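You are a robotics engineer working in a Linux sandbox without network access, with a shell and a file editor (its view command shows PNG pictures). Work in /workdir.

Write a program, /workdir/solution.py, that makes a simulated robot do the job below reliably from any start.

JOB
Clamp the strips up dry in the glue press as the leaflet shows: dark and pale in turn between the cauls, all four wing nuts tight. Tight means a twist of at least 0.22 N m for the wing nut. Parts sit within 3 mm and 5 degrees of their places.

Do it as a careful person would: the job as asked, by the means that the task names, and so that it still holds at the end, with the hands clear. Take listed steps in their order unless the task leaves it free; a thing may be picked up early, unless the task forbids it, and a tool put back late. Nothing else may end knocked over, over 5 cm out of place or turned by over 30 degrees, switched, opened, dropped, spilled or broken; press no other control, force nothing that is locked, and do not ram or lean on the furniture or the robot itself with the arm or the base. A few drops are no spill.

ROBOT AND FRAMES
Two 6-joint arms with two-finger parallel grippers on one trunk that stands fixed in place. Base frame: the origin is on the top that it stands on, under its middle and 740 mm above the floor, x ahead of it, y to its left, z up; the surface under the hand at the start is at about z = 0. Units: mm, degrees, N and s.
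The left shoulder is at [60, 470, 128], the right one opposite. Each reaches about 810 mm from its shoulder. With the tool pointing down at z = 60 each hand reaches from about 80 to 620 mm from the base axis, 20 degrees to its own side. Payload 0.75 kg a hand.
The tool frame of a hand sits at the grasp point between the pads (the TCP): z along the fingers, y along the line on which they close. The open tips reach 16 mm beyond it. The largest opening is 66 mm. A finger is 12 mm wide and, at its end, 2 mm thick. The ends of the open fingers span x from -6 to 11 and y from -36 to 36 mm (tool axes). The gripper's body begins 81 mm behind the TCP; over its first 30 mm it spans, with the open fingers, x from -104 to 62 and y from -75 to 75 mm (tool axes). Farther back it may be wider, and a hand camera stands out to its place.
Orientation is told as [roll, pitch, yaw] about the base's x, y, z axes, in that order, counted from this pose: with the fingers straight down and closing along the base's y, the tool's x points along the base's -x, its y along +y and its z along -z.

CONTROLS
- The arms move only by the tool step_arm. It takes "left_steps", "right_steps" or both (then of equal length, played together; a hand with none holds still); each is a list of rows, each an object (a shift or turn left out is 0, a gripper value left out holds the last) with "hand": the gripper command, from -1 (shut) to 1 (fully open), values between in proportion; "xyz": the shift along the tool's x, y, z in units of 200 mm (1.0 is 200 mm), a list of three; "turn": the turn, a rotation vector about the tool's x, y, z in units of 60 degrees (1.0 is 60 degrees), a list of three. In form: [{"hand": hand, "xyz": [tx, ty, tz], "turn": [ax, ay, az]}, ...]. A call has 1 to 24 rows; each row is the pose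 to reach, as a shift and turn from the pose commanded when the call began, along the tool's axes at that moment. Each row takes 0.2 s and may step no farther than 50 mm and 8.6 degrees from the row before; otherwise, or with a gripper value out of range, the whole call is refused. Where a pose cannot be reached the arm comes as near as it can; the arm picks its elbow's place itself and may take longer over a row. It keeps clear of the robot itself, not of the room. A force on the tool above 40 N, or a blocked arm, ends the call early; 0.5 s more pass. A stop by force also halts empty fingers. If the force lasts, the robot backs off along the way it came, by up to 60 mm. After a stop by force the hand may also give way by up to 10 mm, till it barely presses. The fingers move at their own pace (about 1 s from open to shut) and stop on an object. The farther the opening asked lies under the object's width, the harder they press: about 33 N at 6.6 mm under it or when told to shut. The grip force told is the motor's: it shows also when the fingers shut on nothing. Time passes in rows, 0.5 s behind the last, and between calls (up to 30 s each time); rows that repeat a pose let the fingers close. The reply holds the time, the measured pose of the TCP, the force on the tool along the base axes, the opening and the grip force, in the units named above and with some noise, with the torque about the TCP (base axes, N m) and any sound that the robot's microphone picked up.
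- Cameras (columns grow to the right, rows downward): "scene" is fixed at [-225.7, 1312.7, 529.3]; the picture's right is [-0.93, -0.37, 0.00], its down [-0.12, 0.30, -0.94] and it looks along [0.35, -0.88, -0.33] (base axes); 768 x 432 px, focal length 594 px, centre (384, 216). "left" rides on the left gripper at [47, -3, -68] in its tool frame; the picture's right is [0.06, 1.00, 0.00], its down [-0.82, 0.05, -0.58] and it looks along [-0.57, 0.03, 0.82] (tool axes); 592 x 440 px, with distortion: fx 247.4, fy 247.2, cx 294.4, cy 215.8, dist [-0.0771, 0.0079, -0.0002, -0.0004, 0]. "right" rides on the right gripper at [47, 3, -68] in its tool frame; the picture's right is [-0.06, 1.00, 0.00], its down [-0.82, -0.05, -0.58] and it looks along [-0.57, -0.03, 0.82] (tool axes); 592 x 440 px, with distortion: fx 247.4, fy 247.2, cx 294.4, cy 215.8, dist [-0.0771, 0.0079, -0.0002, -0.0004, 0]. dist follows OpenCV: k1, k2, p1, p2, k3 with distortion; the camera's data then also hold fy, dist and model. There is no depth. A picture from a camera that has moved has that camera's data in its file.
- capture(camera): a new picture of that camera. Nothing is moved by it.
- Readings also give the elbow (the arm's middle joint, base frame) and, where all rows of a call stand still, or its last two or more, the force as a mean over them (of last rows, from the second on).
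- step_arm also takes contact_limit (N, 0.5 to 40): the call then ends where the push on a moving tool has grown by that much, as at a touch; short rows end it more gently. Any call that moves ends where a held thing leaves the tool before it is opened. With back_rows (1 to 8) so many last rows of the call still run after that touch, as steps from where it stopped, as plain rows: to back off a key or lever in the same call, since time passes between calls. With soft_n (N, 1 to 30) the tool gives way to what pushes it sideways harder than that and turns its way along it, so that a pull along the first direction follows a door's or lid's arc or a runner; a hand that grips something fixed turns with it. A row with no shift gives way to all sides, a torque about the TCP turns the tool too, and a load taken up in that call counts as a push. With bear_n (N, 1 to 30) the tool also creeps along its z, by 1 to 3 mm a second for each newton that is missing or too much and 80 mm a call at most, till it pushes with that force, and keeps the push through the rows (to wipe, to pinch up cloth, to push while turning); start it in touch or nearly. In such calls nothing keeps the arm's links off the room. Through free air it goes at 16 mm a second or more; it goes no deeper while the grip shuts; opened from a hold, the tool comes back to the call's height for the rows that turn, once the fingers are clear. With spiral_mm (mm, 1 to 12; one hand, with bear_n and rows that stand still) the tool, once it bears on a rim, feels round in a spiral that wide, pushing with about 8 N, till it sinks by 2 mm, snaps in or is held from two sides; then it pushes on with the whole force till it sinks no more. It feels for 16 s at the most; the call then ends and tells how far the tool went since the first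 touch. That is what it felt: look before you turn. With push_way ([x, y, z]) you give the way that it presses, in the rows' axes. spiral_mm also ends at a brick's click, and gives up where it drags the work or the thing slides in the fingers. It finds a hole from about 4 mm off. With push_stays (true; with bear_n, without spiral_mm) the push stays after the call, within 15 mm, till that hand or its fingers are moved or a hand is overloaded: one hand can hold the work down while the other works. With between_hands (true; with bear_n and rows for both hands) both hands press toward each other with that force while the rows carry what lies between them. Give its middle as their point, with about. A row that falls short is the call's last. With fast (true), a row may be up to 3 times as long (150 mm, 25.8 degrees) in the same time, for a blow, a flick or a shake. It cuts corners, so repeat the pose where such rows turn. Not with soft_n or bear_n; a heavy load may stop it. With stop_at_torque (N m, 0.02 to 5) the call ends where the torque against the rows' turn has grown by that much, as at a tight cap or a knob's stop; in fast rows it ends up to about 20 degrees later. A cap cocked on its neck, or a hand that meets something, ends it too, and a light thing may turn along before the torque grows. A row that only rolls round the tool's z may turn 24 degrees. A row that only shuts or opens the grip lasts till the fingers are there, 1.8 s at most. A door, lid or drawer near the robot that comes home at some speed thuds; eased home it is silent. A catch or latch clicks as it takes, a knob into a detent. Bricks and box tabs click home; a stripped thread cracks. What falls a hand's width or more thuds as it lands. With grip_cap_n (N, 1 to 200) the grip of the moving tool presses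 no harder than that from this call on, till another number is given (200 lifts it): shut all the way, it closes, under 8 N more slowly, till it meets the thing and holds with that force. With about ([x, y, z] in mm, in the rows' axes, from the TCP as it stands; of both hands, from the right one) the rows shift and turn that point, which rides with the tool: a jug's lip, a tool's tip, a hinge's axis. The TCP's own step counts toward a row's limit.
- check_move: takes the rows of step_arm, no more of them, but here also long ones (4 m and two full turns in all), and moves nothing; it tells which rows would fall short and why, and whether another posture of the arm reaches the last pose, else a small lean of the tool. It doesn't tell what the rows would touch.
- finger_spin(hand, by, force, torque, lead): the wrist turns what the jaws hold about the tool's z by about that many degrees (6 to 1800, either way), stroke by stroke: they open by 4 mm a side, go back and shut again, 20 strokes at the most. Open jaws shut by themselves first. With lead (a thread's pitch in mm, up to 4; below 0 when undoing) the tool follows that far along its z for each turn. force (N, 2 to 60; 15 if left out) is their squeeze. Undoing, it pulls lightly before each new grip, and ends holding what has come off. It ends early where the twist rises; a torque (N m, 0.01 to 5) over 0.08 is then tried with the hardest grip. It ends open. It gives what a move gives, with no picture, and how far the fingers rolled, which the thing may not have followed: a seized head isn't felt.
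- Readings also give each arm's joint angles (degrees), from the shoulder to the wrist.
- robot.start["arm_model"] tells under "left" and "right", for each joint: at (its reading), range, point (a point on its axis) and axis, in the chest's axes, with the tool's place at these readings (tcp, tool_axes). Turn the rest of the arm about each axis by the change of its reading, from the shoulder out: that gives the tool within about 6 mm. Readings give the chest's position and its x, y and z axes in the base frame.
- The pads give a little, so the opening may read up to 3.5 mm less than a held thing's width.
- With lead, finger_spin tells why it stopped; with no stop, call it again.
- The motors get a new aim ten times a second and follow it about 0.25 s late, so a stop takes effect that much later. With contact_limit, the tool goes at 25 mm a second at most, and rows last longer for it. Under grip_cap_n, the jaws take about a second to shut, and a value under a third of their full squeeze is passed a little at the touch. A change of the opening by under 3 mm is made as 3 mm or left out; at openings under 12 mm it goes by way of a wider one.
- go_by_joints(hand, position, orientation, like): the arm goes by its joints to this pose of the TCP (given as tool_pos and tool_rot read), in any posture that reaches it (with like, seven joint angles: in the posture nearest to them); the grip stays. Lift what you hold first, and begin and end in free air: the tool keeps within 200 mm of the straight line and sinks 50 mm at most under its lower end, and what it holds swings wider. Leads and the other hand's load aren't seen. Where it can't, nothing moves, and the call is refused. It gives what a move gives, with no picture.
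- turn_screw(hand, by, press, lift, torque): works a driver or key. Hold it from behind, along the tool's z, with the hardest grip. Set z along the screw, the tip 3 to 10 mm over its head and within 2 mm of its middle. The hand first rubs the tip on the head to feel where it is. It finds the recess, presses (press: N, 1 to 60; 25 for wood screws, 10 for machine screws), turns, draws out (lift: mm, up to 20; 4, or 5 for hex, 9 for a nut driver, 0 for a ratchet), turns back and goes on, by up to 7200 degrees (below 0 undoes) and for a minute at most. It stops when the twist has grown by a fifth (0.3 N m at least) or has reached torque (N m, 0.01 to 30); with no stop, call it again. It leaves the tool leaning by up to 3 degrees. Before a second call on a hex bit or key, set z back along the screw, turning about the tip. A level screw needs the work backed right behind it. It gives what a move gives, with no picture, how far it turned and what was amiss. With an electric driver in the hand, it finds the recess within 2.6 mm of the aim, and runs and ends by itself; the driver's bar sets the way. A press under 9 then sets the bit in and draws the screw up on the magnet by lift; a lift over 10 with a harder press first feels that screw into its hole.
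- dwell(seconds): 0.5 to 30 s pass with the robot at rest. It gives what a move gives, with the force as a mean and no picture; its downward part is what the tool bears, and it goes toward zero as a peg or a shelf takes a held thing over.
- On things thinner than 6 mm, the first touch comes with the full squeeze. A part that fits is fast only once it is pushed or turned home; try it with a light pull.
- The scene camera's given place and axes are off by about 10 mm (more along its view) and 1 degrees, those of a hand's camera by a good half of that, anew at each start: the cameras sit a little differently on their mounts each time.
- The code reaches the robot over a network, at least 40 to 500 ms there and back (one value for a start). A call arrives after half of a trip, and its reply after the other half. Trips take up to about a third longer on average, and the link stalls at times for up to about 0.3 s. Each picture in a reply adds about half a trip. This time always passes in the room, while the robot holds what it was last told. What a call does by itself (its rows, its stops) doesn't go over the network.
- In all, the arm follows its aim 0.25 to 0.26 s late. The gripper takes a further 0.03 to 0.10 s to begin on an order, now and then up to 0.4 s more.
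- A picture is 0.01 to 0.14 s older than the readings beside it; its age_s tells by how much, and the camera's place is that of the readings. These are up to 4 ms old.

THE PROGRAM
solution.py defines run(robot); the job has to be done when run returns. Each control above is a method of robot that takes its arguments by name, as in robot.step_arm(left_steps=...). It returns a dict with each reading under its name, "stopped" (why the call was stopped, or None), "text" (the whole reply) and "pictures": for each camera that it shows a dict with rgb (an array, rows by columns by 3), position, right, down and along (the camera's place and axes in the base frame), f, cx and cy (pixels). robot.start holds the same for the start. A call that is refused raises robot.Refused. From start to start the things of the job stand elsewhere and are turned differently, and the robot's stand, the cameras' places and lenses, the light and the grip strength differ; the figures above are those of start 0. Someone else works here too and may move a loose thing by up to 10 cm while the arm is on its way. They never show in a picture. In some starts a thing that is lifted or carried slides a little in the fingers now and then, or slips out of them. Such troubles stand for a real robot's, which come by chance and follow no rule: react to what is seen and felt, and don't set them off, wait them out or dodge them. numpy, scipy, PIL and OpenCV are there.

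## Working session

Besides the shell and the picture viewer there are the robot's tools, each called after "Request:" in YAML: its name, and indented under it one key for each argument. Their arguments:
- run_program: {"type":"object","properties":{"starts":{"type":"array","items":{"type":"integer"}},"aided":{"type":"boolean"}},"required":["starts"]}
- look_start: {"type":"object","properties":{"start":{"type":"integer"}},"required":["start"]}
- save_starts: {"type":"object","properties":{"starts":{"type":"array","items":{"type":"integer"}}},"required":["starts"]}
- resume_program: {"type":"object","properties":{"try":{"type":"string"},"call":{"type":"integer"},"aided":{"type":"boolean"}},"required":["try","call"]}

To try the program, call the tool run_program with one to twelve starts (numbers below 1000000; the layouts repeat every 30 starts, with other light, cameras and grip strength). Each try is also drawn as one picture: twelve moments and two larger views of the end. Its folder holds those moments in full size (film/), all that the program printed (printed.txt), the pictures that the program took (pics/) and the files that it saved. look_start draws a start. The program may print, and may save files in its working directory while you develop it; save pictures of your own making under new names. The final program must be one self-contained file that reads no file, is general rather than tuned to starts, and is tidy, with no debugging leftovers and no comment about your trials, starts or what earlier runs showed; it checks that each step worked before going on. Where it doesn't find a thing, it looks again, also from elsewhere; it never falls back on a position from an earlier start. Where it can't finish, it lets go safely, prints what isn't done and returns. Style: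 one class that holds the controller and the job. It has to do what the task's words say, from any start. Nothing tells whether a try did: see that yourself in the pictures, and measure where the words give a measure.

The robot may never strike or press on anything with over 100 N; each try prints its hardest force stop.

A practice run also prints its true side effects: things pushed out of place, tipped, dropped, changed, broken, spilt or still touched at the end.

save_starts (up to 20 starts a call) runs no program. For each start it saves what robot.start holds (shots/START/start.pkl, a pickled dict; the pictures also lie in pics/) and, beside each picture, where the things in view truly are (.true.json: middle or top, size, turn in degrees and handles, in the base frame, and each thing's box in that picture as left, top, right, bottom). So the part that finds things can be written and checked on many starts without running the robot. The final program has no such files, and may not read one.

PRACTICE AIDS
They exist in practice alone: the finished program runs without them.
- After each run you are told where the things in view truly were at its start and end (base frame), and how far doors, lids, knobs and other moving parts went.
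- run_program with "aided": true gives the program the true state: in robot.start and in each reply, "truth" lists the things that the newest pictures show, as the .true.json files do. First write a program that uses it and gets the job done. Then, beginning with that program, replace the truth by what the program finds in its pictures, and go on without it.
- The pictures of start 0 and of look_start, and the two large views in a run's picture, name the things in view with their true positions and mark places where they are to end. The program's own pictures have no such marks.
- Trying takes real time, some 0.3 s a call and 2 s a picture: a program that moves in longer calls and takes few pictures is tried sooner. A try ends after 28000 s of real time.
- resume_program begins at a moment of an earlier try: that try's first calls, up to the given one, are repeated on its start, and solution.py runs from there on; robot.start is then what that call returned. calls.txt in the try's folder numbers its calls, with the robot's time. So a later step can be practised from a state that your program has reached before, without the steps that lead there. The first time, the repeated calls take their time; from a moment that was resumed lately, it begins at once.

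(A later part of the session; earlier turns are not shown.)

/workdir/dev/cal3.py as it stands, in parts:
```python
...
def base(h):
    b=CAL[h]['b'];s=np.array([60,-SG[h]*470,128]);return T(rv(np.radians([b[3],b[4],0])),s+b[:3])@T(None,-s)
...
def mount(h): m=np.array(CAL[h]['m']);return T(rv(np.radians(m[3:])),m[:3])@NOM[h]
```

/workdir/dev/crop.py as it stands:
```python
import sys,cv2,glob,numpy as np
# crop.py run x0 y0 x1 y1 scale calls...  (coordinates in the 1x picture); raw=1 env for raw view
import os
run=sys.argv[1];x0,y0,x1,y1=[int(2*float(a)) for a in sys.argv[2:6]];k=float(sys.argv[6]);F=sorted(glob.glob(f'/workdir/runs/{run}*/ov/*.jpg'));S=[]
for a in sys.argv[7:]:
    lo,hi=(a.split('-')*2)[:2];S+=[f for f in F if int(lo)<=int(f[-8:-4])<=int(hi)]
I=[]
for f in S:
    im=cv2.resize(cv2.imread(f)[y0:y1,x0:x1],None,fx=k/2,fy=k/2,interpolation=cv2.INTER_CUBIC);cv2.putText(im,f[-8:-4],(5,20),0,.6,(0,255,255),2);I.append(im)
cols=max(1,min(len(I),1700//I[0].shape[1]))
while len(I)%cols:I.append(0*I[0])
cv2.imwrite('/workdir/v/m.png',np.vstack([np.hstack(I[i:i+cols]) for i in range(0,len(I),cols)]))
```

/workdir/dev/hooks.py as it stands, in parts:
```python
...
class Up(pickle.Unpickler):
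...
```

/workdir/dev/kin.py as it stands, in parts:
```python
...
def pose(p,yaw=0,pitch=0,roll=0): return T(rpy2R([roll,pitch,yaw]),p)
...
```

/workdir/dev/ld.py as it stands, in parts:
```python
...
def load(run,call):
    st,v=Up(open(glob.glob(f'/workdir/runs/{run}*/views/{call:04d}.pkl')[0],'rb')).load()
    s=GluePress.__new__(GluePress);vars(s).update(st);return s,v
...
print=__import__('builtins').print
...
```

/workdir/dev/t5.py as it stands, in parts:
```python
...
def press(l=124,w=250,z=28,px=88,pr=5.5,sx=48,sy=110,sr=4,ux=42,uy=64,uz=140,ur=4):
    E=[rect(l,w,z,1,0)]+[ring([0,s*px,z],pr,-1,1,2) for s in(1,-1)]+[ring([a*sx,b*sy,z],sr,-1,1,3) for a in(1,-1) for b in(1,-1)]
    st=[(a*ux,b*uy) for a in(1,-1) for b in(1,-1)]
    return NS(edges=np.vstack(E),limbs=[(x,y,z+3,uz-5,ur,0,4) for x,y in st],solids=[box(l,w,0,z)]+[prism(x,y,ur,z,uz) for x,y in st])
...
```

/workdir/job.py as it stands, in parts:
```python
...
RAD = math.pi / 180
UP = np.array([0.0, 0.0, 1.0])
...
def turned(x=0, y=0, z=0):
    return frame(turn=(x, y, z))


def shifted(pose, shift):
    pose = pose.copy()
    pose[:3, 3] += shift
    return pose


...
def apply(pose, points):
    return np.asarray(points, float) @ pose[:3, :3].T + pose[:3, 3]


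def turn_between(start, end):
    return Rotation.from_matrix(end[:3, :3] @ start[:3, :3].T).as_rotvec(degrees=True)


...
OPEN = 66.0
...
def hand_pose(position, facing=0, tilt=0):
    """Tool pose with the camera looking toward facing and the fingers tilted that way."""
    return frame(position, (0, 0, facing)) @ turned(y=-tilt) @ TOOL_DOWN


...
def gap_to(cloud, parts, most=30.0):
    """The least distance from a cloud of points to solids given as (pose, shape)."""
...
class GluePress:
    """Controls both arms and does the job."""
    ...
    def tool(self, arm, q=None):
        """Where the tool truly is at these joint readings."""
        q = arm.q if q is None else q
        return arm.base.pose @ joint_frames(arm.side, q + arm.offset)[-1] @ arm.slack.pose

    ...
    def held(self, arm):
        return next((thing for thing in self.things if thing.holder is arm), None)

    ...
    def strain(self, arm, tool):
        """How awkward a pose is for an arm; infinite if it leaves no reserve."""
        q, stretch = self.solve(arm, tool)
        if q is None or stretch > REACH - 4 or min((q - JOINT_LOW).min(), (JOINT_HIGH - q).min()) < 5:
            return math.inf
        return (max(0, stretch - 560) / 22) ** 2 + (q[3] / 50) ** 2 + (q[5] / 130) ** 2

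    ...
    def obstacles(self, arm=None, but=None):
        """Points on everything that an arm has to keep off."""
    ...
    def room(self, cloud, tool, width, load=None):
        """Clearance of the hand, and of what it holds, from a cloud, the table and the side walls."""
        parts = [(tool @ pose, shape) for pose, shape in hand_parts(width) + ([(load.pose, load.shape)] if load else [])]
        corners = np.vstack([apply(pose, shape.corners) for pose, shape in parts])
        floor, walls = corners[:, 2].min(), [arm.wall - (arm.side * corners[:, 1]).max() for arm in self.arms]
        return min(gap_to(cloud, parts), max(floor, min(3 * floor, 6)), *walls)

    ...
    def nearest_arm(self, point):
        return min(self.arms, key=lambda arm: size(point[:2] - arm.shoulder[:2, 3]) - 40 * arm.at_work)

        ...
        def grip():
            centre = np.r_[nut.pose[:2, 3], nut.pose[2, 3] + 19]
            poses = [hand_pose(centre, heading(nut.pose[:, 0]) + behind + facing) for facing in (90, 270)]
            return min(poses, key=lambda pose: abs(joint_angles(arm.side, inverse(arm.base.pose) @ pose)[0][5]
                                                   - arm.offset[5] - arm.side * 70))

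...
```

Request:
run_program:
  starts: [1,3,4,5]

```text
start 1: the program ran to its end; ended at 247 s after 108 calls; force stops 0; side effects: none; picture: runs/039_start1/film.png
truly, at the start (base frame, mm): green caul middle [256.0, 131.0, 6.0], turned 3.0 degrees; dark strip middle [341.0, 204.0, 5.0], turned 1.0 degrees; pale strip middle [338.0, -310.0, 5.0], turned 0.0 degrees; dark strip middle [334.0, 282.0, 5.0], turned 0.0 degrees; pale strip middle [336.0, -382.0, 5.0], turned 6.0 degrees; dark strip middle [341.0, 460.0, 5.0], turned 16.0 degrees; pale strip middle [349.0, -506.0, 5.0], turned -9.0 degrees; green caul middle [335.0, -235.0, 6.0], turned 5.0 degrees; cross batten middle [395.0, -121.0, 8.0], turned 106.0 degrees; cross batten middle [501.0, -361.0, 8.0], turned 90.0 degrees; guide pin middle [498.0, 90.0, 54.0], turned -90.0 degrees; guide pin middle [498.0, -190.0, 54.0], turned -90.0 degrees; wide washer middle [470.0, 43.0, 28.0], turned -90.0 degrees; wide washer middle [470.0, -19.0, 28.0], turned -90.0 degrees; wide washer middle [470.0, -81.0, 28.0], turned -90.0 degrees; wide washer middle [470.0, -143.0, 28.0], turned -90.0 degrees
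truly, at the end (base frame, mm): green caul middle [256.0, 131.0, 6.0], turned 3.0 degrees; dark strip middle [341.0, 204.0, 5.0], turned 1.0 degrees; pale strip middle [338.0, -310.0, 5.0], turned 0.0 degrees; dark strip middle [334.0, 282.0, 5.0], turned 0.0 degrees; pale strip middle [336.0, -382.0, 5.0], turned 6.0 degrees; dark strip middle [341.0, 460.0, 5.0], turned 16.0 degrees; pale strip middle [349.0, -506.0, 5.0], turned -9.0 degrees; green caul middle [335.0, -235.0, 6.0], turned 5.0 degrees; cross batten middle [395.0, -121.0, 8.0], turned 106.0 degrees; cross batten middle [501.0, -361.0, 8.0], turned 90.0 degrees; guide pin middle [498.0, 90.0, 54.0], turned -90.0 degrees; guide pin middle [293.0, 38.0, 57.0], turned -60.0 degrees; wide washer middle [470.0, 43.0, 28.0], turned -90.0 degrees; wide washer middle [470.0, -19.0, 28.0], turned -90.0 degrees; wide washer middle [470.0, -81.0, 28.0], turned -90.0 degrees; wide washer middle [470.0, -143.0, 28.0], turned -90.0 degrees
Trying again, as there is no place to look from.
Trying again, as there is no place to look from.
Trying again, as there is no place to look from.
Trying again, as there is no place to look from.
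Trying again, as there is no place to look from.
Not done, as there is no place to look from: guide pins, stack of cauls and strips, cross battens, washers, wing nuts, tightening.
end: stage 2 call 108 pics 38 wall 150 cpu 34

start 3: the program ran to its end; ended at 2291 s after 1070 calls; force stops 0; side effects: none; picture: runs/039_start3/film.png
truly, at the start (base frame, mm): green caul middle [307.0, 190.0, 6.0], turned -2.0 degrees; dark strip middle [331.0, 254.0, 5.0], turned 1.0 degrees; pale strip middle [338.0, -260.0, 5.0], turned 0.0 degrees; dark strip middle [272.0, 341.0, 5.0], turned -173.0 degrees; pale strip middle [384.0, -321.0, 5.0], turned 178.0 degrees; dark strip middle [301.0, 524.0, 5.0], turned 173.0 degrees; pale strip middle [540.0, -426.0, 5.0], turned -21.0 degrees; green caul middle [331.0, -194.0, 6.0], turned -1.0 degrees; cross batten middle [392.0, 71.0, 8.0], turned -73.0 degrees; cross batten middle [379.0, -88.0, 8.0], turned -98.0 degrees; guide pin middle [498.0, 140.0, 54.0], turned -90.0 degrees; guide pin middle [498.0, -140.0, 54.0], turned -90.0 degrees; wide washer middle [470.0, 93.0, 28.0], turned -90.0 degrees; wide washer middle [470.0, 31.0, 28.0], turned -90.0 degrees; wide washer middle [470.0, -31.0, 28.0], turned -90.0 degrees; wide washer middle [470.0, -93.0, 28.0], turned -90.0 degrees
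truly, at the end (base frame, mm): green caul middle [293.0, 0.0, 34.0], turned -90.0 degrees; dark strip middle [294.0, 0.0, 45.0], turned -90.0 degrees; pale strip middle [293.0, -1.0, 54.0], turned 90.0 degrees; dark strip middle [293.0, 0.0, 64.0], turned 90.0 degrees; pale strip middle [294.0, -1.0, 74.0], turned -90.0 degrees; dark strip middle [294.0, 0.0, 84.0], turned 90.0 degrees; pale strip middle [294.0, -1.0, 94.0], turned 90.0 degrees; green caul middle [295.0, -2.0, 105.0], turned 90.0 degrees; cross batten middle [294.0, 64.0, 119.0], turned 0.0 degrees; cross batten middle [294.0, -64.0, 119.0], turned 0.0 degrees; guide pin middle [294.0, 87.0, 57.0], turned -169.0 degrees; wide washer middle [334.0, -64.0, 128.0], turned -37.0 degrees; wide washer middle [335.0, 64.0, 128.0], turned -23.0 degrees; wide washer middle [252.0, 64.0, 128.0], turned -143.0 degrees; wing nut middle [335.0, 64.0, 141.0], turned -146.0 degrees; wing nut middle [335.0, -64.0, 141.0], turned -47.0 degrees
   [802] !! stopped in row 7 (right hand): the held thing left the tool; the commanded pose is now the measured one | []
Trying again, as the right arm was stopped.
>> twists [np.float64(0.48), np.float64(0.36), np.float64(0.43), np.float64(0.39)] z [np.float64(129.9), np.float64(130.4), np.float64(130.3), np.float64(129.0)]
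Done: the strips are clamped up and all four wing nuts are tight.
end: stage 23 call 1070 pics 246 wall 1343 cpu 294

start 4: the program ran to its end; ended at 1013 s after 520 calls; force stops 0; side effects: press caul is still touched; picture: runs/039_start4/film.png
truly, at the start (base frame, mm): green caul middle [321.0, 190.0, 6.0], turned 0.0 degrees; dark strip middle [288.0, 253.0, 5.0], turned -1.0 degrees; pale strip middle [294.0, -244.0, 5.0], turned 1.0 degrees; dark strip middle [217.0, 328.0, 5.0], turned -7.0 degrees; pale strip middle [174.0, -326.0, 5.0], turned -8.0 degrees; dark strip middle [312.0, 431.0, 5.0], turned -2.0 degrees; pale strip middle [274.0, -484.0, 5.0], turned 89.0 degrees; green caul middle [205.0, -158.0, 6.0], turned -10.0 degrees; cross batten middle [364.0, 82.0, 8.0], turned -87.0 degrees; cross batten middle [358.0, -99.0, 8.0], turned -97.0 degrees; guide pin middle [455.0, 130.0, 54.0], turned -89.0 degrees; guide pin middle [458.0, -149.0, 54.0], turned -89.0 degrees; wide washer middle [427.0, 83.0, 28.0], turned -89.0 degrees; wide washer middle [428.0, 21.0, 28.0], turned -89.0 degrees; wide washer middle [429.0, -41.0, 28.0], turned -89.0 degrees; wide washer middle [429.0, -103.0, 28.0], turned -89.0 degrees
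truly, at the end (base frame, mm): green caul middle [243.0, 0.0, 34.0], turned -90.0 degrees; dark strip middle [244.0, 0.0, 45.0], turned -90.0 degrees; pale strip middle [244.0, -1.0, 55.0], turned 90.0 degrees; dark strip middle [244.0, 0.0, 65.0], turned -90.0 degrees; pale strip middle [244.0, 0.0, 75.0], turned -90.0 degrees; dark strip middle [244.0, 0.0, 85.0], turned -90.0 degrees; pale strip middle [244.0, 0.0, 95.0], turned 90.0 degrees; green caul middle [317.0, -458.0, 263.0], turned 0.0 degrees; cross batten middle [364.0, 82.0, 8.0], turned -87.0 degrees; cross batten middle [358.0, -99.0, 8.0], turned -97.0 degrees; guide pin middle [244.0, 88.0, 57.0], turned -56.0 degrees; guide pin middle [243.0, -88.0, 57.0], turned -102.0 degrees; wide washer middle [427.0, 83.0, 28.0], turned -89.0 degrees; wide washer middle [428.0, 21.0, 28.0], turned -89.0 degrees; wide washer middle [429.0, -41.0, 28.0], turned -89.0 degrees; wide washer middle [429.0, -103.0, 28.0], turned -89.0 degrees
found dark strip 159 moved [-92.56   3.72   0.08] lean 5 placed False
   [305] !! stopped in row 8 (left hand): the held thing left the tool; the commanded pose is now the measured one | []
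Trying again, as the left arm was stopped.
found dark strip 314 moved [   6.46   87.32 -104.88] lean 1 placed False
Trying again, as a pose is out of reach.
Trying again, as the green caul does not go in.
Trying again, as the hand has no room.
Trying again, as the hand has no room.
Trying again, as the hand has no room.
Not done, as the hand has no room: stack of cauls and strips, cross battens, washers, wing nuts, tightening.
end: stage 11 call 520 pics 148 wall 615 cpu 137

start 5: the program ran to its end; ended at 1306 s after 669 calls; force stops 0; side effects: press caul is still touched; picture: runs/039_start5/film.png
truly, at the start (base frame, mm): green caul middle [323.0, 122.0, 6.0], turned -7.0 degrees; dark strip middle [329.0, 207.0, 5.0], turned -2.0 degrees; pale strip middle [414.0, -306.0, 5.0], turned -9.0 degrees; dark strip middle [263.0, 290.0, 5.0], turned -5.0 degrees; pale strip middle [419.0, -412.0, 5.0], turned 6.0 degrees; dark strip middle [455.0, 440.0, 5.0], turned -44.0 degrees; pale strip middle [327.0, -525.0, 5.0], turned -8.0 degrees; green caul middle [315.0, -225.0, 6.0], turned 2.0 degrees; cross batten middle [510.0, 208.0, 8.0], turned -122.0 degrees; cross batten middle [397.0, -60.0, 8.0], turned -107.0 degrees; guide pin middle [498.0, 90.0, 54.0], turned -90.0 degrees; guide pin middle [498.0, -190.0, 54.0], turned -90.0 degrees; wide washer middle [470.0, 43.0, 28.0], turned -90.0 degrees; wide washer middle [470.0, -19.0, 28.0], turned -90.0 degrees; wide washer middle [470.0, -81.0, 28.0], turned -90.0 degrees; wide washer middle [470.0, -143.0, 28.0], turned -90.0 degrees
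truly, at the end (base frame, mm): green caul middle [293.0, -50.0, 34.0], turned -90.0 degrees; dark strip middle [293.0, -50.0, 45.0], turned -90.0 degrees; pale strip middle [293.0, -50.0, 55.0], turned 90.0 degrees; dark strip middle [294.0, -50.0, 65.0], turned -90.0 degrees; pale strip middle [294.0, -50.0, 75.0], turned 90.0 degrees; dark strip middle [294.0, -50.0, 85.0], turned -91.0 degrees; pale strip middle [295.0, -50.0, 95.0], turned 89.0 degrees; green caul middle [318.0, -460.0, 253.0], turned 0.0 degrees; cross batten middle [510.0, 208.0, 8.0], turned -122.0 degrees; cross batten middle [397.0, -60.0, 8.0], turned -107.0 degrees; wide washer middle [470.0, 43.0, 28.0], turned -90.0 degrees; wide washer middle [470.0, -19.0, 28.0], turned -90.0 degrees; wide washer middle [470.0, -81.0, 28.0], turned -90.0 degrees; wide washer middle [470.0, -143.0, 28.0], turned -90.0 degrees; wing nut middle [520.0, 43.0, 30.0], turned 0.0 degrees; wing nut middle [520.0, -19.0, 30.0], turned 0.0 degrees
Trying again, as the guide pin does not go in.
found guide pin 233 moved [-44.74  12.97 -45.48] lean 90 placed False
Trying again, as the green caul does not go in.
Trying again, as the hand has no room.
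Trying again, as the hand has no room.
Trying again, as the hand has no room.
Trying again, as the hand has no room.
Not done, as the hand has no room: stack of cauls and strips, cross battens, washers, wing nuts, tightening.
end: stage 11 call 669 pics 189 wall 743 cpu 149
```

```bash
cd /workdir; grep -n "== stage 2 " -A22 runs/039_start1/log.txt | cut -c1-200 | tail -12; echo; awk '/== stage 11/,0' runs/039_start4/log.txt | grep -v "settle" | cut -c1-190 | head -70
```

```text
18-   [85] settle 0 -> 0.67 (tol 0.8) [ 0.2  0.6 -0.1]
19-   [87] see guide pin held: ok 0.51*/0.57/0.24 n87 twist [ 0.1   0.14 -0.19 -0.02  0.    0.  ]
20-   [89] see guide pin held: ok 0.46*/0.56/0.20 n86 twist [ 0.03  0.09 -0.21  0.   -0.02  0.01]
21-   [91] see guide pin held: ok 0.47/0.57*/0.18 n79 twist [ 0.23  0.34  0.35  2.79 -1.77  0.01]
22-   [91] poke True off [-0.06  1.76 -9.03] lean 2.9
23-Trying again, as there is no place to look from.
24-   [94] recover
25-Trying again, as there is no place to look from.
26-   [96] recover
27-Trying again, as there is no place to look from.
28-   [98] recover
29-Trying again, as there is no place to look from.

== stage 11 persist ['stack', 'green caul', 100.0] call 374 wall 444 cpu 106
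   [374] plan green caul: none (0.6s)
   [374] plan green caul: right cost 1.0 gap 4.8 fall 0.0 open 55 | at [ 187. -199.   17.] lean 0 q6 72 str 312 -> at [242.   3. 117.] lean 0 q6 -24 str 542 (0.2s)
   [374] plan green caul: right cost 1.0 gap 10.6 fall 0.0 open 40 | at [ 205. -160.   28.] lean 20 q6 -34 str 291 -> at [ 183. -199.   28.] lean 20 q6 -34 str 249 (0.1s)
   [377] see green caul: ok 0.85 n379 twist [-0.22 -0.04  0.27 -0.62  0.06  0.13]
Trying again, as a pose is out of reach.
   [380] recover
   [382] plan green caul: none (0.6s)
   [382] plan green caul: right cost 1.1 gap 4.7 fall 0.0 open 55 | at [ 187. -199.   17.] lean 1 q6 72 str 315 -> at [242.   3. 117.] lean 0 q6 -24 str 542 (0.2s)
   [382] plan green caul: right cost 0.9 gap 10.8 fall 0.0 open 40 | at [ 205. -160.   28.] lean 19 q6 -33 str 293 -> at [ 183. -199.   28.] lean 19 q6 -33 str 251 (0.1s)
   [385] see green caul: ok 0.85 n416 twist [ -5.34 -11.46  -0.01  -0.24   0.04   0.54]
   [385] plan green caul: right cost 4.1 gap 2.0 fall 0.0 open 55 | at [ 202. -171.   19.] lean 10 q6 87 str 338 -> at [242.   1. 119.] lean 10 q6 -27 str 510 (0.6s)
   [385] plan green caul: right cost 1.1 gap 4.7 fall 0.0 open 55 | at [ 189. -197.   17.] lean 1 q6 72 str 318 -> at [242.   3. 118.] lean 0 q6 -24 str 542 (0.2s)
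   [385] plan green caul: right cost 1.0 gap 10.7 fall 0.0 open 40 | at [ 200. -171.   28.] lean 19 q6 -34 str 283 -> at [ 185. -197.   28.] lean 19 q6 -34 str 254 (0.1s)
   [387] see green caul: ok 0.85 n381 twist [-0.04  0.04  0.06  0.04 -0.03 -0.01]
   [392] see green caul: ok 0.86 n341 twist [ 7.32 12.34  0.04  0.07 -0.01  1.03]
   [392] plan green caul: right cost 1.8 gap 4.7 fall 0.0 open 55 | at [ 197. -177.   19.] lean 15 q6 94 str 327 -> at [242.  -0. 119.] lean 15 q6 -29 str 493 (0.2s)
   [394] see green caul: ok 0.87 n197 twist [ 1.11 -0.34 -0.37  0.14 -0.09  0.04]
   [396] see green caul: ok 0.86 n209 twist [ 0.1  -0.18  0.08  0.1  -0.04 -0.01]
   [400] grip 43.0 force 28.7
   [402] see green caul held: ok 0.82*/0.82/0.82 n209 twist [ 0.44  1.34  0.6   0.44 -0.09  0.14]
   [405] see green caul held: ok 0.82*/0.81/0.81 n209 twist [-0.15  0.31 -0.08 -0.06  0.03  0.01]
   [407] see green caul held: ok 0.81*/0.81/0.81 n211 twist [-0.05  0.2  -0.05 -0.01  0.03  0.01]
   [411] see green caul held: ok 0.82*/0.82/0.82 n210 twist [-0.05  0.18 -0.03 -0.03 -0.01  0.  ]
   [411] poke True off [ 1.94  0.14 -6.3 ] lean 3.3
   [417] see green caul held: ok 0.22/0.82*/0.82 n204 twist [-0.02  0.61  0.06 -2.66  0.14 -0.19]
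   [419] see green caul held: ok 0.22/0.83*/0.83 n199 twist [ 0.    0.24 -0.17 -2.93  0.08 -0.32]
   [419] poke False off [ 0.45  2.72 -4.73] lean 0.2
   [423] see guide pin: ok 0.77 n17 twist [ 0.04  0.01 -0.02 -0.35  0.65 -0.  ]
   [423] see guide pin: ok 0.56 n15 twist [ 0.06  0.17 -0.03 -2.71  0.59 -0.  ]
   [426] see green caul held: ok 0.80*/0.80/0.80 n198 twist [-0.   -0.04 -0.01 -0.02  0.1  -0.02]
   [428] see green caul held: ok 0.80*/0.80/0.80 n198 twist [ 0.01  0.07 -0.03 -0.01  0.05 -0.  ]
   [433] see green caul held: ok 0.36/0.82*/0.83 n196 twist [-0.01  0.04 -0.11 -1.78 -0.27 -0.2 ]
   [435] see green caul held: ok 0.25/0.82*/0.82 n186 twist [ 0.06 -0.19 -0.14 -3.58  0.33 -0.12]
   [435] poke False off [ 0.47  1.22 -6.35] lean 0.2
   [439] see guide pin: ok 0.78 n16 twist [-0.03 -0.05 -0.05  0.21 -0.37  0.  ]
   [439] see guide pin: ok 0.45 n16 twist [ 0.16 -0.09  0.05  0.67  2.7   0.02]
   [442] see green caul held: ok 0.79*/0.79/0.79 n188 twist [-0.03  0.23  0.02 -0.1  -0.14 -0.02]
   [445] see green caul held: ok 0.80*/0.80/0.80 n186 twist [-0.01  0.1   0.   -0.03  0.05 -0.01]
   [449] see green caul held: ok 0.24/0.72*/0.72 n182 twist [ 0.01 -0.04 -0.15 -3.55 -0.07 -0.1 ]
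   [451] see green caul held: ok 0.21/0.74*/0.75 n179 twist [ 0.05  0.17 -0.04 -3.51  0.07 -0.11]
   [451] poke False off [ 0.99  1.51 -6.23] lean 0.1
   [455] see guide pin: ok 0.77 n18 twist [ 0.05 -0.08 -0.07  0.33 -0.01  0.  ]
   [455] see guide pin: NO 0.00 n0 twist [0. 0. 0. 0. 0. 0.]
   [458] see green caul held: ok 0.73*/0.75/0.75 n177 twist [ 0.07  0.19  0.02 -0.29 -0.1   0.  ]
   [460] see green caul held: ok 0.74*/0.75/0.74 n176 twist [ 0.02  0.13  0.04 -0.1  -0.11  0.01]
   [463] see green caul held: ok 0.35/0.76*/0.76 n175 twist [ 0.03  0.13 -0.16 -2.18 -0.01  0.02]
   [465] see green caul held: ok 0.18/0.75*/0.76 n169 twist [ 0.04 -0.51 -0.18 -4.62 -0.1   0.14]
   [465] poke False off [ 0.69  0.11 -8.02] lean 1.2
   [469] see guide pin: NO 0.00 n0 twist [0. 0. 0. 0. 0. 0.]
   [469] see guide pin: NO 0.00 n0 twist [0. 0. 0. 0. 0. 0.]
   [472] see green caul held: ok 0.71*/0.71/0.71 n170 twist [ 0.05 -0.27 -0.09 -0.09 -0.    0.05]
   [474] see green caul held: ok 0.69*/0.68/0.63 n171 twist [-0.02 -0.32 -0.07 -0.01 -0.06  0.  ]
   [477] see green caul held: ok 0.21/0.67*/0.68 n166 twist [ 0.01  0.92 -0.08 -2.87  0.22  0.36]
   [479] see green caul held: ok 0.26/0.66*/0.24 n156 twist [ 0.01  0.03 -0.08 -3.75 -0.12 -0.26]
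   [479] poke False off [ 1.14  1.99 -6.04] lean 0.1
   [483] see guide pin: NO 0.00 n0 twist [0. 0. 0. 0. 0. 0.]
   [483] see guide pin: NO 0.00 n0 twist [0. 0. 0. 0. 0. 0.]
   [486] see green caul held: ok 0.73*/0.74/0.25 n158 twist [ 0.02 -0.05 -0.18 -0.01 -0.    0.06]
   [489] see green caul held: ok 0.65*/0.65/0.15 n157 twist [ 0.02 -0.09 -0.09 -0.   -0.03  0.02]
   [495] see green caul held: ok 0.44/0.68*/0.29 n156 twist [ 0.03  0.22 -0.1  -0.6  -0.07  0.  ]
   [497] see green caul held: ok 0.29/0.65*/0.27 n157 twist [-0.09 -0.15 -0.01 -0.89 -0.05  0.01]
   [497] poke False off [2.16 2.62 0.68] lean 3.8
   [501] see guide pin: NO 0.00 n0 twist [0. 0. 0. 0. 0. 0.]
   [501] see guide pin: NO 0.00 n0 twist [0. 0. 0. 0. 0. 0.]
Trying again, as the green caul does not go in.
   [501] recover
   [503] grip 43.0 force 27.5
Trying again, as the hand has no room.
   [504] recover
```

```bash
cd /workdir/dev; ls ../runs/039_start1/*.pkl; head -8 ../runs/039_start1/log.txt | cut -c1-400; python3 - <<'E'
from ld import *
st=Up(open('/workdir/runs/039_start1/state_01_94.pkl','rb')).load(); s=GluePress.__new__(GluePress); vars(s).update(st)
for a in s.arms: print(a.name,a.wall,a.q,a.at_work,s.tool(a)[:3,3])
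for t in s.things: print(t.name,t.pose[:3,3].round(),t.placed,t.lost, end='; ')
s,v=load('034',1112); a=s.arms[1]; print('\n',a.offset,a.base.pose[:3,3],a.wall)
for q in ([28,-35],[27,-36]):
    q=np.array(q)+a.offset[:2]; print(-a.base.pose[1,3]-300*math.sin(q[1]*RAD)*math.sin(q[0]*RAD))
E
```

```text
../runs/039_start1/state_01_100.pkl
../runs/039_start1/state_01_102.pkl
../runs/039_start1/state_01_67.pkl
../runs/039_start1/state_01_94.pkl
../runs/039_start1/state_01_96.pkl
../runs/039_start1/state_01_98.pkl
== stage 1 persist ['survey'] call 0 wall 0 cpu 1
   [67] see fingers held: ok 0.85 n150 twist [-0.06  0.08  0.02  0.11  0.   -0.09]
left wall 690 offset [-0.27  0.66 -0.2   2.25 -0.5   1.41] mount [-2.45  4.35  1.79] base [-0.12  1.82  1.95]
right wall 644.5 offset [-0.36  0.55  0.44 -0.29  1.11 -1.07] mount [-14.35  -1.78   8.86] base [-0.64 -2.14  0.99]
leaflet [array([82.73,  9.62, -0.32])]
[('press', 290.0, -53.0, 0), ('rack', 496.0, -55.0, -1), ('green caul', 255.0, 129.0, 3), ('pale strip', 331.0, -386.0, 5), ('pale strip', 343.0, -511.0, 171), ('pale strip', 333.0, -314.0, -1), ('green caul', 331.0, -239.0, 5), ('dark strip', 343.0, 458.0, 15), ('dark strip', 335.0, 280.0, 0), ('dark strip', 341.0, 201.0, 1), ('cross batten', 496.0, -367.0, 90), ('cross batten', 392.0, -125.0, 10
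== stage 2 persist ['set_pin', (0, 88)] call 67 wall 110 cpu 27
   [67] plan guide pin: right cost 0.5 gap 30.0 fall 0.0 open 26 | at [ 496. -194.   98.] lean 10 q6 4 str 511 -> at [292.  36. 101.] lean 10 q6 7 str 551 (0.6s)
left 690 [  2.35 -18.1   98.42  -2.33  99.71   0.65] False [321.76 462.37 283.71]
right 644.5 [65.95 37.23 51.73 -0.18 81.19  7.37] True [290.07  35.14 134.05]
press [289. -54.  -0.] False False; rack [494. -56.   0.] False False; green caul [254. 128.   6.] False False; pale strip [ 329. -387.    5.] False False; pale strip [ 340. -511.    5.] False False; pale strip [ 332. -315.    5.] False False; green caul [ 329. -240.    6.] False False; dark strip [342. 457.   5.] False False; dark strip [334. 279.   5.] False False; dark strip [340. 201.   5.] False False; cross batten [ 494. -368.    8.] False False; cross batten [ 390. -126.    8.] False False; leaflet [579. -46.  -0.] False False; guide pin [497.  85.  54.] False False; guide pin [291.  35.  57.] True False; washer [469.  38.  28.] False False; washer [468. -24.  28.] False False; washer [467. -86.  28.] False False; washer [ 467. -148.   28.] False False; 
 [-0.56 -0.04  0.54  1.25  1.78  0.83] [  57.3  -470.98  128.97] 592.0
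550.330027927907
549.5471026082442
```

```bash
cd /workdir/dev; python3 - <<'E'
from ld import *
st=Up(open('/workdir/runs/039_start1/state_01_94.pkl','rb')).load(); s=GluePress.__new__(GluePress); vars(s).update(st)
tg=apply(s.press.pose,(0,0,100)); print(s.nearest_arm(np.array([291,35,57])).name)
for arm in s.arms:
  cloud=s.obstacles(arm)
  for swing,tip,back in [(0,0,1),(30,0,1),(-30,0,1),(0,10,1.25),(60,10,1.6),(-60,10,1.6)]:
    tool = hand_pose((0, 0, 0), 0 + swing, 10 + tip - 12); ray = apply(tool @ turned(y=-12), UP)
    tool = shifted(tool, tg - back * 170 * ray - apply(tool, arm.mount.pose[:3, 3]))
    print(arm.name,swing,tip,back,'strain %.1f room %.1f'%(s.strain(arm,tool),s.room(cloud,tool,OPEN)),tool[:3,3])
E
```

```text
left
left 0 0 1 strain inf room -20.3 [301.32 -55.3  199.07]
left 30 0 1 strain inf room -24.4 [300.45 -49.01 199.07]
left -30 0 1 strain inf room -13.8 [298.92 -61.18 199.07]
left 0 10 1.25 strain inf room -17.0 [269.38 -55.3  239.62]
left 60 10 1.6 strain inf room 22.1 [270.42 -89.28 295.53]
left -60 10 1.6 strain inf room -11.4 [267.76 -19.8  295.53]
right 0 0 1 strain 0.2 room 30.0 [290.23 -55.27 207.  ]
right 30 0 1 strain 0.1 room 30.0 [290.83 -54.53 207.  ]
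right -30 0 1 strain 0.5 room 30.0 [289.34 -55.61 207.  ]
right 0 10 1.25 strain 0.3 room 30.0 [257.09 -55.27 245.5 ]
right 60 10 1.6 strain 0.0 room 30.0 [264.24 -99.91 301.41]
right -60 10 1.6 strain inf room 30.0 [261.65  -9.13 301.41]
```

```bash
cd /workdir/dev; ls ../runs/039_start[45]/state_10*; python3 - <<'E'
from ld import *
for f in glob.glob('/workdir/runs/039_start4/state_10_504.pkl')+sorted(glob.glob('/workdir/runs/039_start5/state_10_*.pkl'))[-1:]:
  st=Up(open(f,'rb')).load(); s=GluePress.__new__(GluePress); vars(s).update(st)
  th=s.held(s.arms[1]); p=th.plan; print(p.origin[:3,3], (p.grip@th.pose)[:3,3], turn_between(np.eye(4),p.grip@th.pose))
  tool=shifted(p.origin@p.grip,45*UP); cloud=s.obstacles(p.arm)
  print('room',s.room(cloud,tool,43,th),s.room(cloud,tool,43))
  for t in s.things:
    if t is not th:
      g=gap_to(apply(t.pose,t.shape.cloud),[(tool@th.pose,th.shape)])
      if g<10: print(t.name,t.pose[:3,3],g)
E
awk '/== stage 3 /,/== stage 4/' ../runs/039_start5/log.txt | grep -v "settle" | cut -c1-170 | head -80
```

```text
../runs/039_start4/state_10_374.pkl
../runs/039_start4/state_10_380.pkl
../runs/039_start4/state_10_501.pkl
../runs/039_start4/state_10_504.pkl
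../runs/039_start4/state_10_507.pkl
../runs/039_start4/state_10_510.pkl
../runs/039_start5/state_10_542.pkl
../runs/039_start5/state_10_649.pkl
../runs/039_start5/state_10_652.pkl
../runs/039_start5/state_10_655.pkl
../runs/039_start5/state_10_657.pkl
../runs/039_start5/state_10_659.pkl
[ 197.76 -177.17    5.88] [-1.92 -0.12 -1.44] [ -0.85 -33.69  -0.25]
room -13.70823891812929 26.724172127872446
[ 314.88 -224.96    5.29] [ -1.45  -0.08 -12.26] [  4.19 -27.82   1.04]
room -18.332258615446214 23.491169845242208
== stage 3 persist ['set_pin', (0, -88)] call 97 wall 138 cpu 34
   [97] plan guide pin: left cost 5.7 gap 30.0 fall 0.0 open 26 | at [499. 103.  92.] lean 40 q6 91 str 542 -> at [ 282. -132.   95.] lean 40 q6 -117 str 565 (0.8s)
   [100] see guide pin: ok 0.75 n31 twist [-0.49 -0.12 -0.19  0.49 -1.    0.03]
   [102] see guide pin: ok 0.81 n41 twist [-0.17  0.03 -0.82  0.22  0.11  0.02]
   [106] grip 8.7 force 32.6
   [108] see guide pin held: ok 0.73*/0.71/0.67 n41 twist [-0.21  0.48 -0.6   0.18  0.4   0.01]
   [112] see guide pin held: ok 0.73*/0.74/0.73 n41 twist [ 0.03 -0.03 -0.13  0.08  0.04 -0.  ]
   [114] see guide pin held: ok 0.70*/0.70/0.73 n41 twist [ 0.01 -0.07 -0.   -0.02 -0.02 -0.  ]
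   [124] see guide pin held: ok 0.73*/0.77/0.79 n41 twist [-0.01  0.1  -0.44  0.39  0.26  0.01]
   [126] see guide pin held: ok 0.75*/0.76/0.74 n40 twist [-0.02  0.06 -0.4   0.46  0.35  0.08]
   [128] see guide pin held: ok 0.73*/0.74/0.79 n41 twist [ 0.02 -0.01 -0.31  0.31  0.25  0.12]
   [128] poke False off [ 0.5   0.37 -5.68] lean 0.4
   [131] see guide pin held: ok 0.76*/0.73/0.76 n40 twist [ 0.02 -0.06 -0.16  0.12  0.13  0.17]
   [133] see guide pin held: ok 0.73*/0.72/0.72 n41 twist [ 0.02 -0.05 -0.14  0.11  0.1   0.09]
   [138] see guide pin held: ok 0.64*/0.67/0.66 n41 twist [ 0.01 -0.   -0.1   0.16  0.14  0.19]
   [140] see guide pin held: ok 0.71*/0.75/0.76 n41 twist [ 0.03 -0.08 -0.09  0.09  0.05 -0.13]
   [142] see guide pin held: ok 0.70*/0.74/0.74 n41 twist [ 0.02 -0.08 -0.05  0.14  0.08 -0.11]
   [142] poke False off [ 2.3  -1.29 -3.65] lean 0.6
   [145] see guide pin held: ok 0.71*/0.75/0.75 n41 twist [ 0.02 -0.08 -0.04  0.05  0.07  0.18]
   [148] see guide pin held: ok 0.68*/0.73/0.70 n41 twist [ 0.02 -0.03 -0.02  0.09  0.1   0.23]
   [154] see guide pin held: ok 0.69*/0.71/0.70 n41 twist [ 0.01 -0.04  0.04  0.06  0.08  0.25]
   [156] see guide pin held: ok 0.64/0.75*/0.73 n44 twist [-0.   -0.08 -0.29  1.16  1.27 -0.04]
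   [158] see guide pin held: ok 0.73*/0.72/0.72 n43 twist [-0.05  0.06 -0.18  0.37  0.31  0.02]
   [158] poke False off [ 2.15 -1.46 -4.13] lean 0.5
   [161] see guide pin held: ok 0.70*/0.73/0.70 n44 twist [-0.09  0.15  0.21  0.19  0.2   0.16]
   [163] see guide pin held: ok 0.77*/0.77/0.77 n43 twist [-0.03  0.04 -0.11  0.16  0.19  0.2 ]
   [174] see guide pin held: ok 0.71*/0.74/0.72 n44 twist [-0.03  0.02 -0.06  0.08  0.12  0.19]
   [176] see guide pin held: ok 0.73*/0.73/0.73 n44 twist [ 0.01 -0.05 -0.05 -0.08  0.01  0.21]
   [178] see guide pin held: ok 0.72*/0.74/0.73 n44 twist [ 0.01 -0.03  0.07  0.04  0.1   0.24]
   [178] poke False off [ 1.83 -2.06 -4.07] lean 1.1
   [181] see guide pin held: ok 0.71*/0.73/0.72 n44 twist [-0.01  0.06  0.13  0.1   0.15  0.36]
   [183] see guide pin held: ok 0.74*/0.73/0.74 n43 twist [ 0.05 -0.02 -0.05  0.    0.09  0.39]
   [188] see guide pin held: ok 0.74*/0.76/0.72 n43 twist [ 0.02 -0.03 -0.02  0.02  0.08  0.26]
   [190] see guide pin held: ok 0.74*/0.76/0.74 n43 twist [ 0.01 -0.03 -0.01  0.03  0.07  0.19]
   [192] see guide pin held: ok 0.72*/0.73/0.69 n44 twist [ 0.01 -0.02  0.01  0.07  0.07  0.13]
   [192] poke False off [ 2.92 -2.03 -3.95] lean 0.9
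   [195] see guide pin held: ok 0.71*/0.73/0.73 n44 twist [ 0.02 -0.    0.03  0.06  0.07  0.16]
   [200] see guide pin held: ok 0.73*/0.73/0.71 n45 twist [ 0.03 -0.01  0.02  0.02  0.05  0.19]
   [205] see guide pin held: ok 0.72*/0.71/0.72 n44 twist [ 0.01 -0.03 -0.    0.01  0.04  0.17]
   [207] see guide pin held: ok 0.71*/0.71/0.71 n44 twist [ 0.03 -0.06  0.03  0.02  0.03  0.05]
   [209] see guide pin held: ok 0.67*/0.72/0.73 n44 twist [ 0.04 -0.1   0.08  0.02  0.04  0.09]
   [209] poke False off [ 1.99 -2.51 -3.98] lean 1.2
Trying again, as the guide pin does not go in.
   [210] recover
   [212] grip 8.7 force 33.0
   [217] see guide pin held: ok 0.59*/0.66/0.66 n44 twist [-0.02 -0.08 -0.03  0.    0.03  0.36]
   [223] see guide pin: NO 0.45 n16 twist [ 0.7  -0.01 -0.02  3.2   8.03 -0.06]
   [223] find_again guide pin [350.   400.    51.06]
   [229] identify guide pin 0.85 n246 [305.38 413.08   4.21] lean 90 roll -57 [210.  174.5 127.5]
   [229] identify guide pin 0.63 n242 [291.38 417.12   4.2 ] lean 90 roll -57 [211.  176.5 130. ]
   [229] identify guide pin 0.51 n236 [278.   420.98   4.19] lean 90 roll -57 [210.5 175.  130. ]
   [229] identify guide pin 0.74 n250 [311.81 411.22   3.99] lean 89 roll -57 [210. 175. 128.]
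   [229] identify guide pin 0.57 n252 [328.45 406.43   3.97] lean 89 roll -57 [207. 173. 125.]
   [229] identify guide pin 0.46 n249 [341.76 402.56   3.87] lean 89 roll -57 [205. 171. 124.]
   [229] identify guide pin 0.72 n246 [300.   414.63   4.83] lean 90 roll -57 [211.5 176.  130. ]
   [229] identify guide pin 0.53 n244 [285.2  419.12   6.51] lean 86 roll -57 [211. 176. 130.]
   [229] identify guide pin 0.75 n249 [310.86 411.52   4.88] lean 90 roll -57 [210. 175. 128.]
   [229] identify guide pin 0.58 n256 [325.32 407.35   5.17] lean 89 roll -57 [208. 173. 126.]
   [233] identify guide pin 0.86 n244 [305.26 412.97   5.58] lean 90 roll -57 [185.5 155.5 111.5]
found guide pin 233 moved [-44.74  12.97 -45.48] lean 90 placed False
   [233] plan guide pin: left cost 7.0 gap 4.8 fall 0.0 open 26 | at [345. 402.  15.] lean 35 q6 -0 str 409 -> at [ 292. -128.   99.] lean 55 q6 -74 str 500 (0.0s)
   [236] see guide pin: ok 0.79 n122 twist [ 0.41 -0.12 -0.39 -0.01 -0.01  0.04]
   [238] see guide pin: ok 0.81 n144 twist [-0.02  0.07 -0.18  0.03  0.11 -0.01]
   [242] grip 8.7 force 33.0
   [244] see guide pin held: ok 0.77*/0.78/0.78 n121 twist [-0.19 -0.19 -0.5  -0.12 -0.33  0.19]
   [247] see guide pin held: ok 0.72*/0.72/0.71 n120 twist [ 0.01  0.3   0.08  0.45  0.08 -0.  ]
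   [249] see guide pin held: ok 0.67*/0.68/0.70 n123 twist [-0.    0.14  0.01  0.24  0.   -0.04]
   [256] see guide pin held: ok 0.65*/0.67/0.66 n125 twist [ 0.01  0.12  0.02  0.14  0.01 -0.01]
   [258] see guide pin held: ok 0.66*/0.67/0.69 n125 twist [-0.    0.09 -0.    0.01  0.01  0.04]
   [258] poke True off [ 0.44  0.22 -7.73] lean 0.2
   [265] see guide pin: ok 0.61 n26 twist [ 0.06  0.06 -0.01  0.26 -0.02  0.  ]
   [265] see guide pin: ok 0.65 n25 twist [ 0.02 -0.13 -0.03 -0.34 -0.27  0.01]
   [265] see guide pin: ok 0.60 n25 twist [ 0.04  0.05 -0.05  0.07  0.02  0.  ]
   [265] seated guide pin [  0.1  -88.14  57.59] lean 0.3
== stage 4 persist ['stack', 'green caul', 28.0] call 265 wall 335 cpu 79
```

```bash
cd /workdir; python3 dev/crop.py 039_start5 190 90 400 330 2 108 114 128 142 158 192
```

```text
(no output)
```

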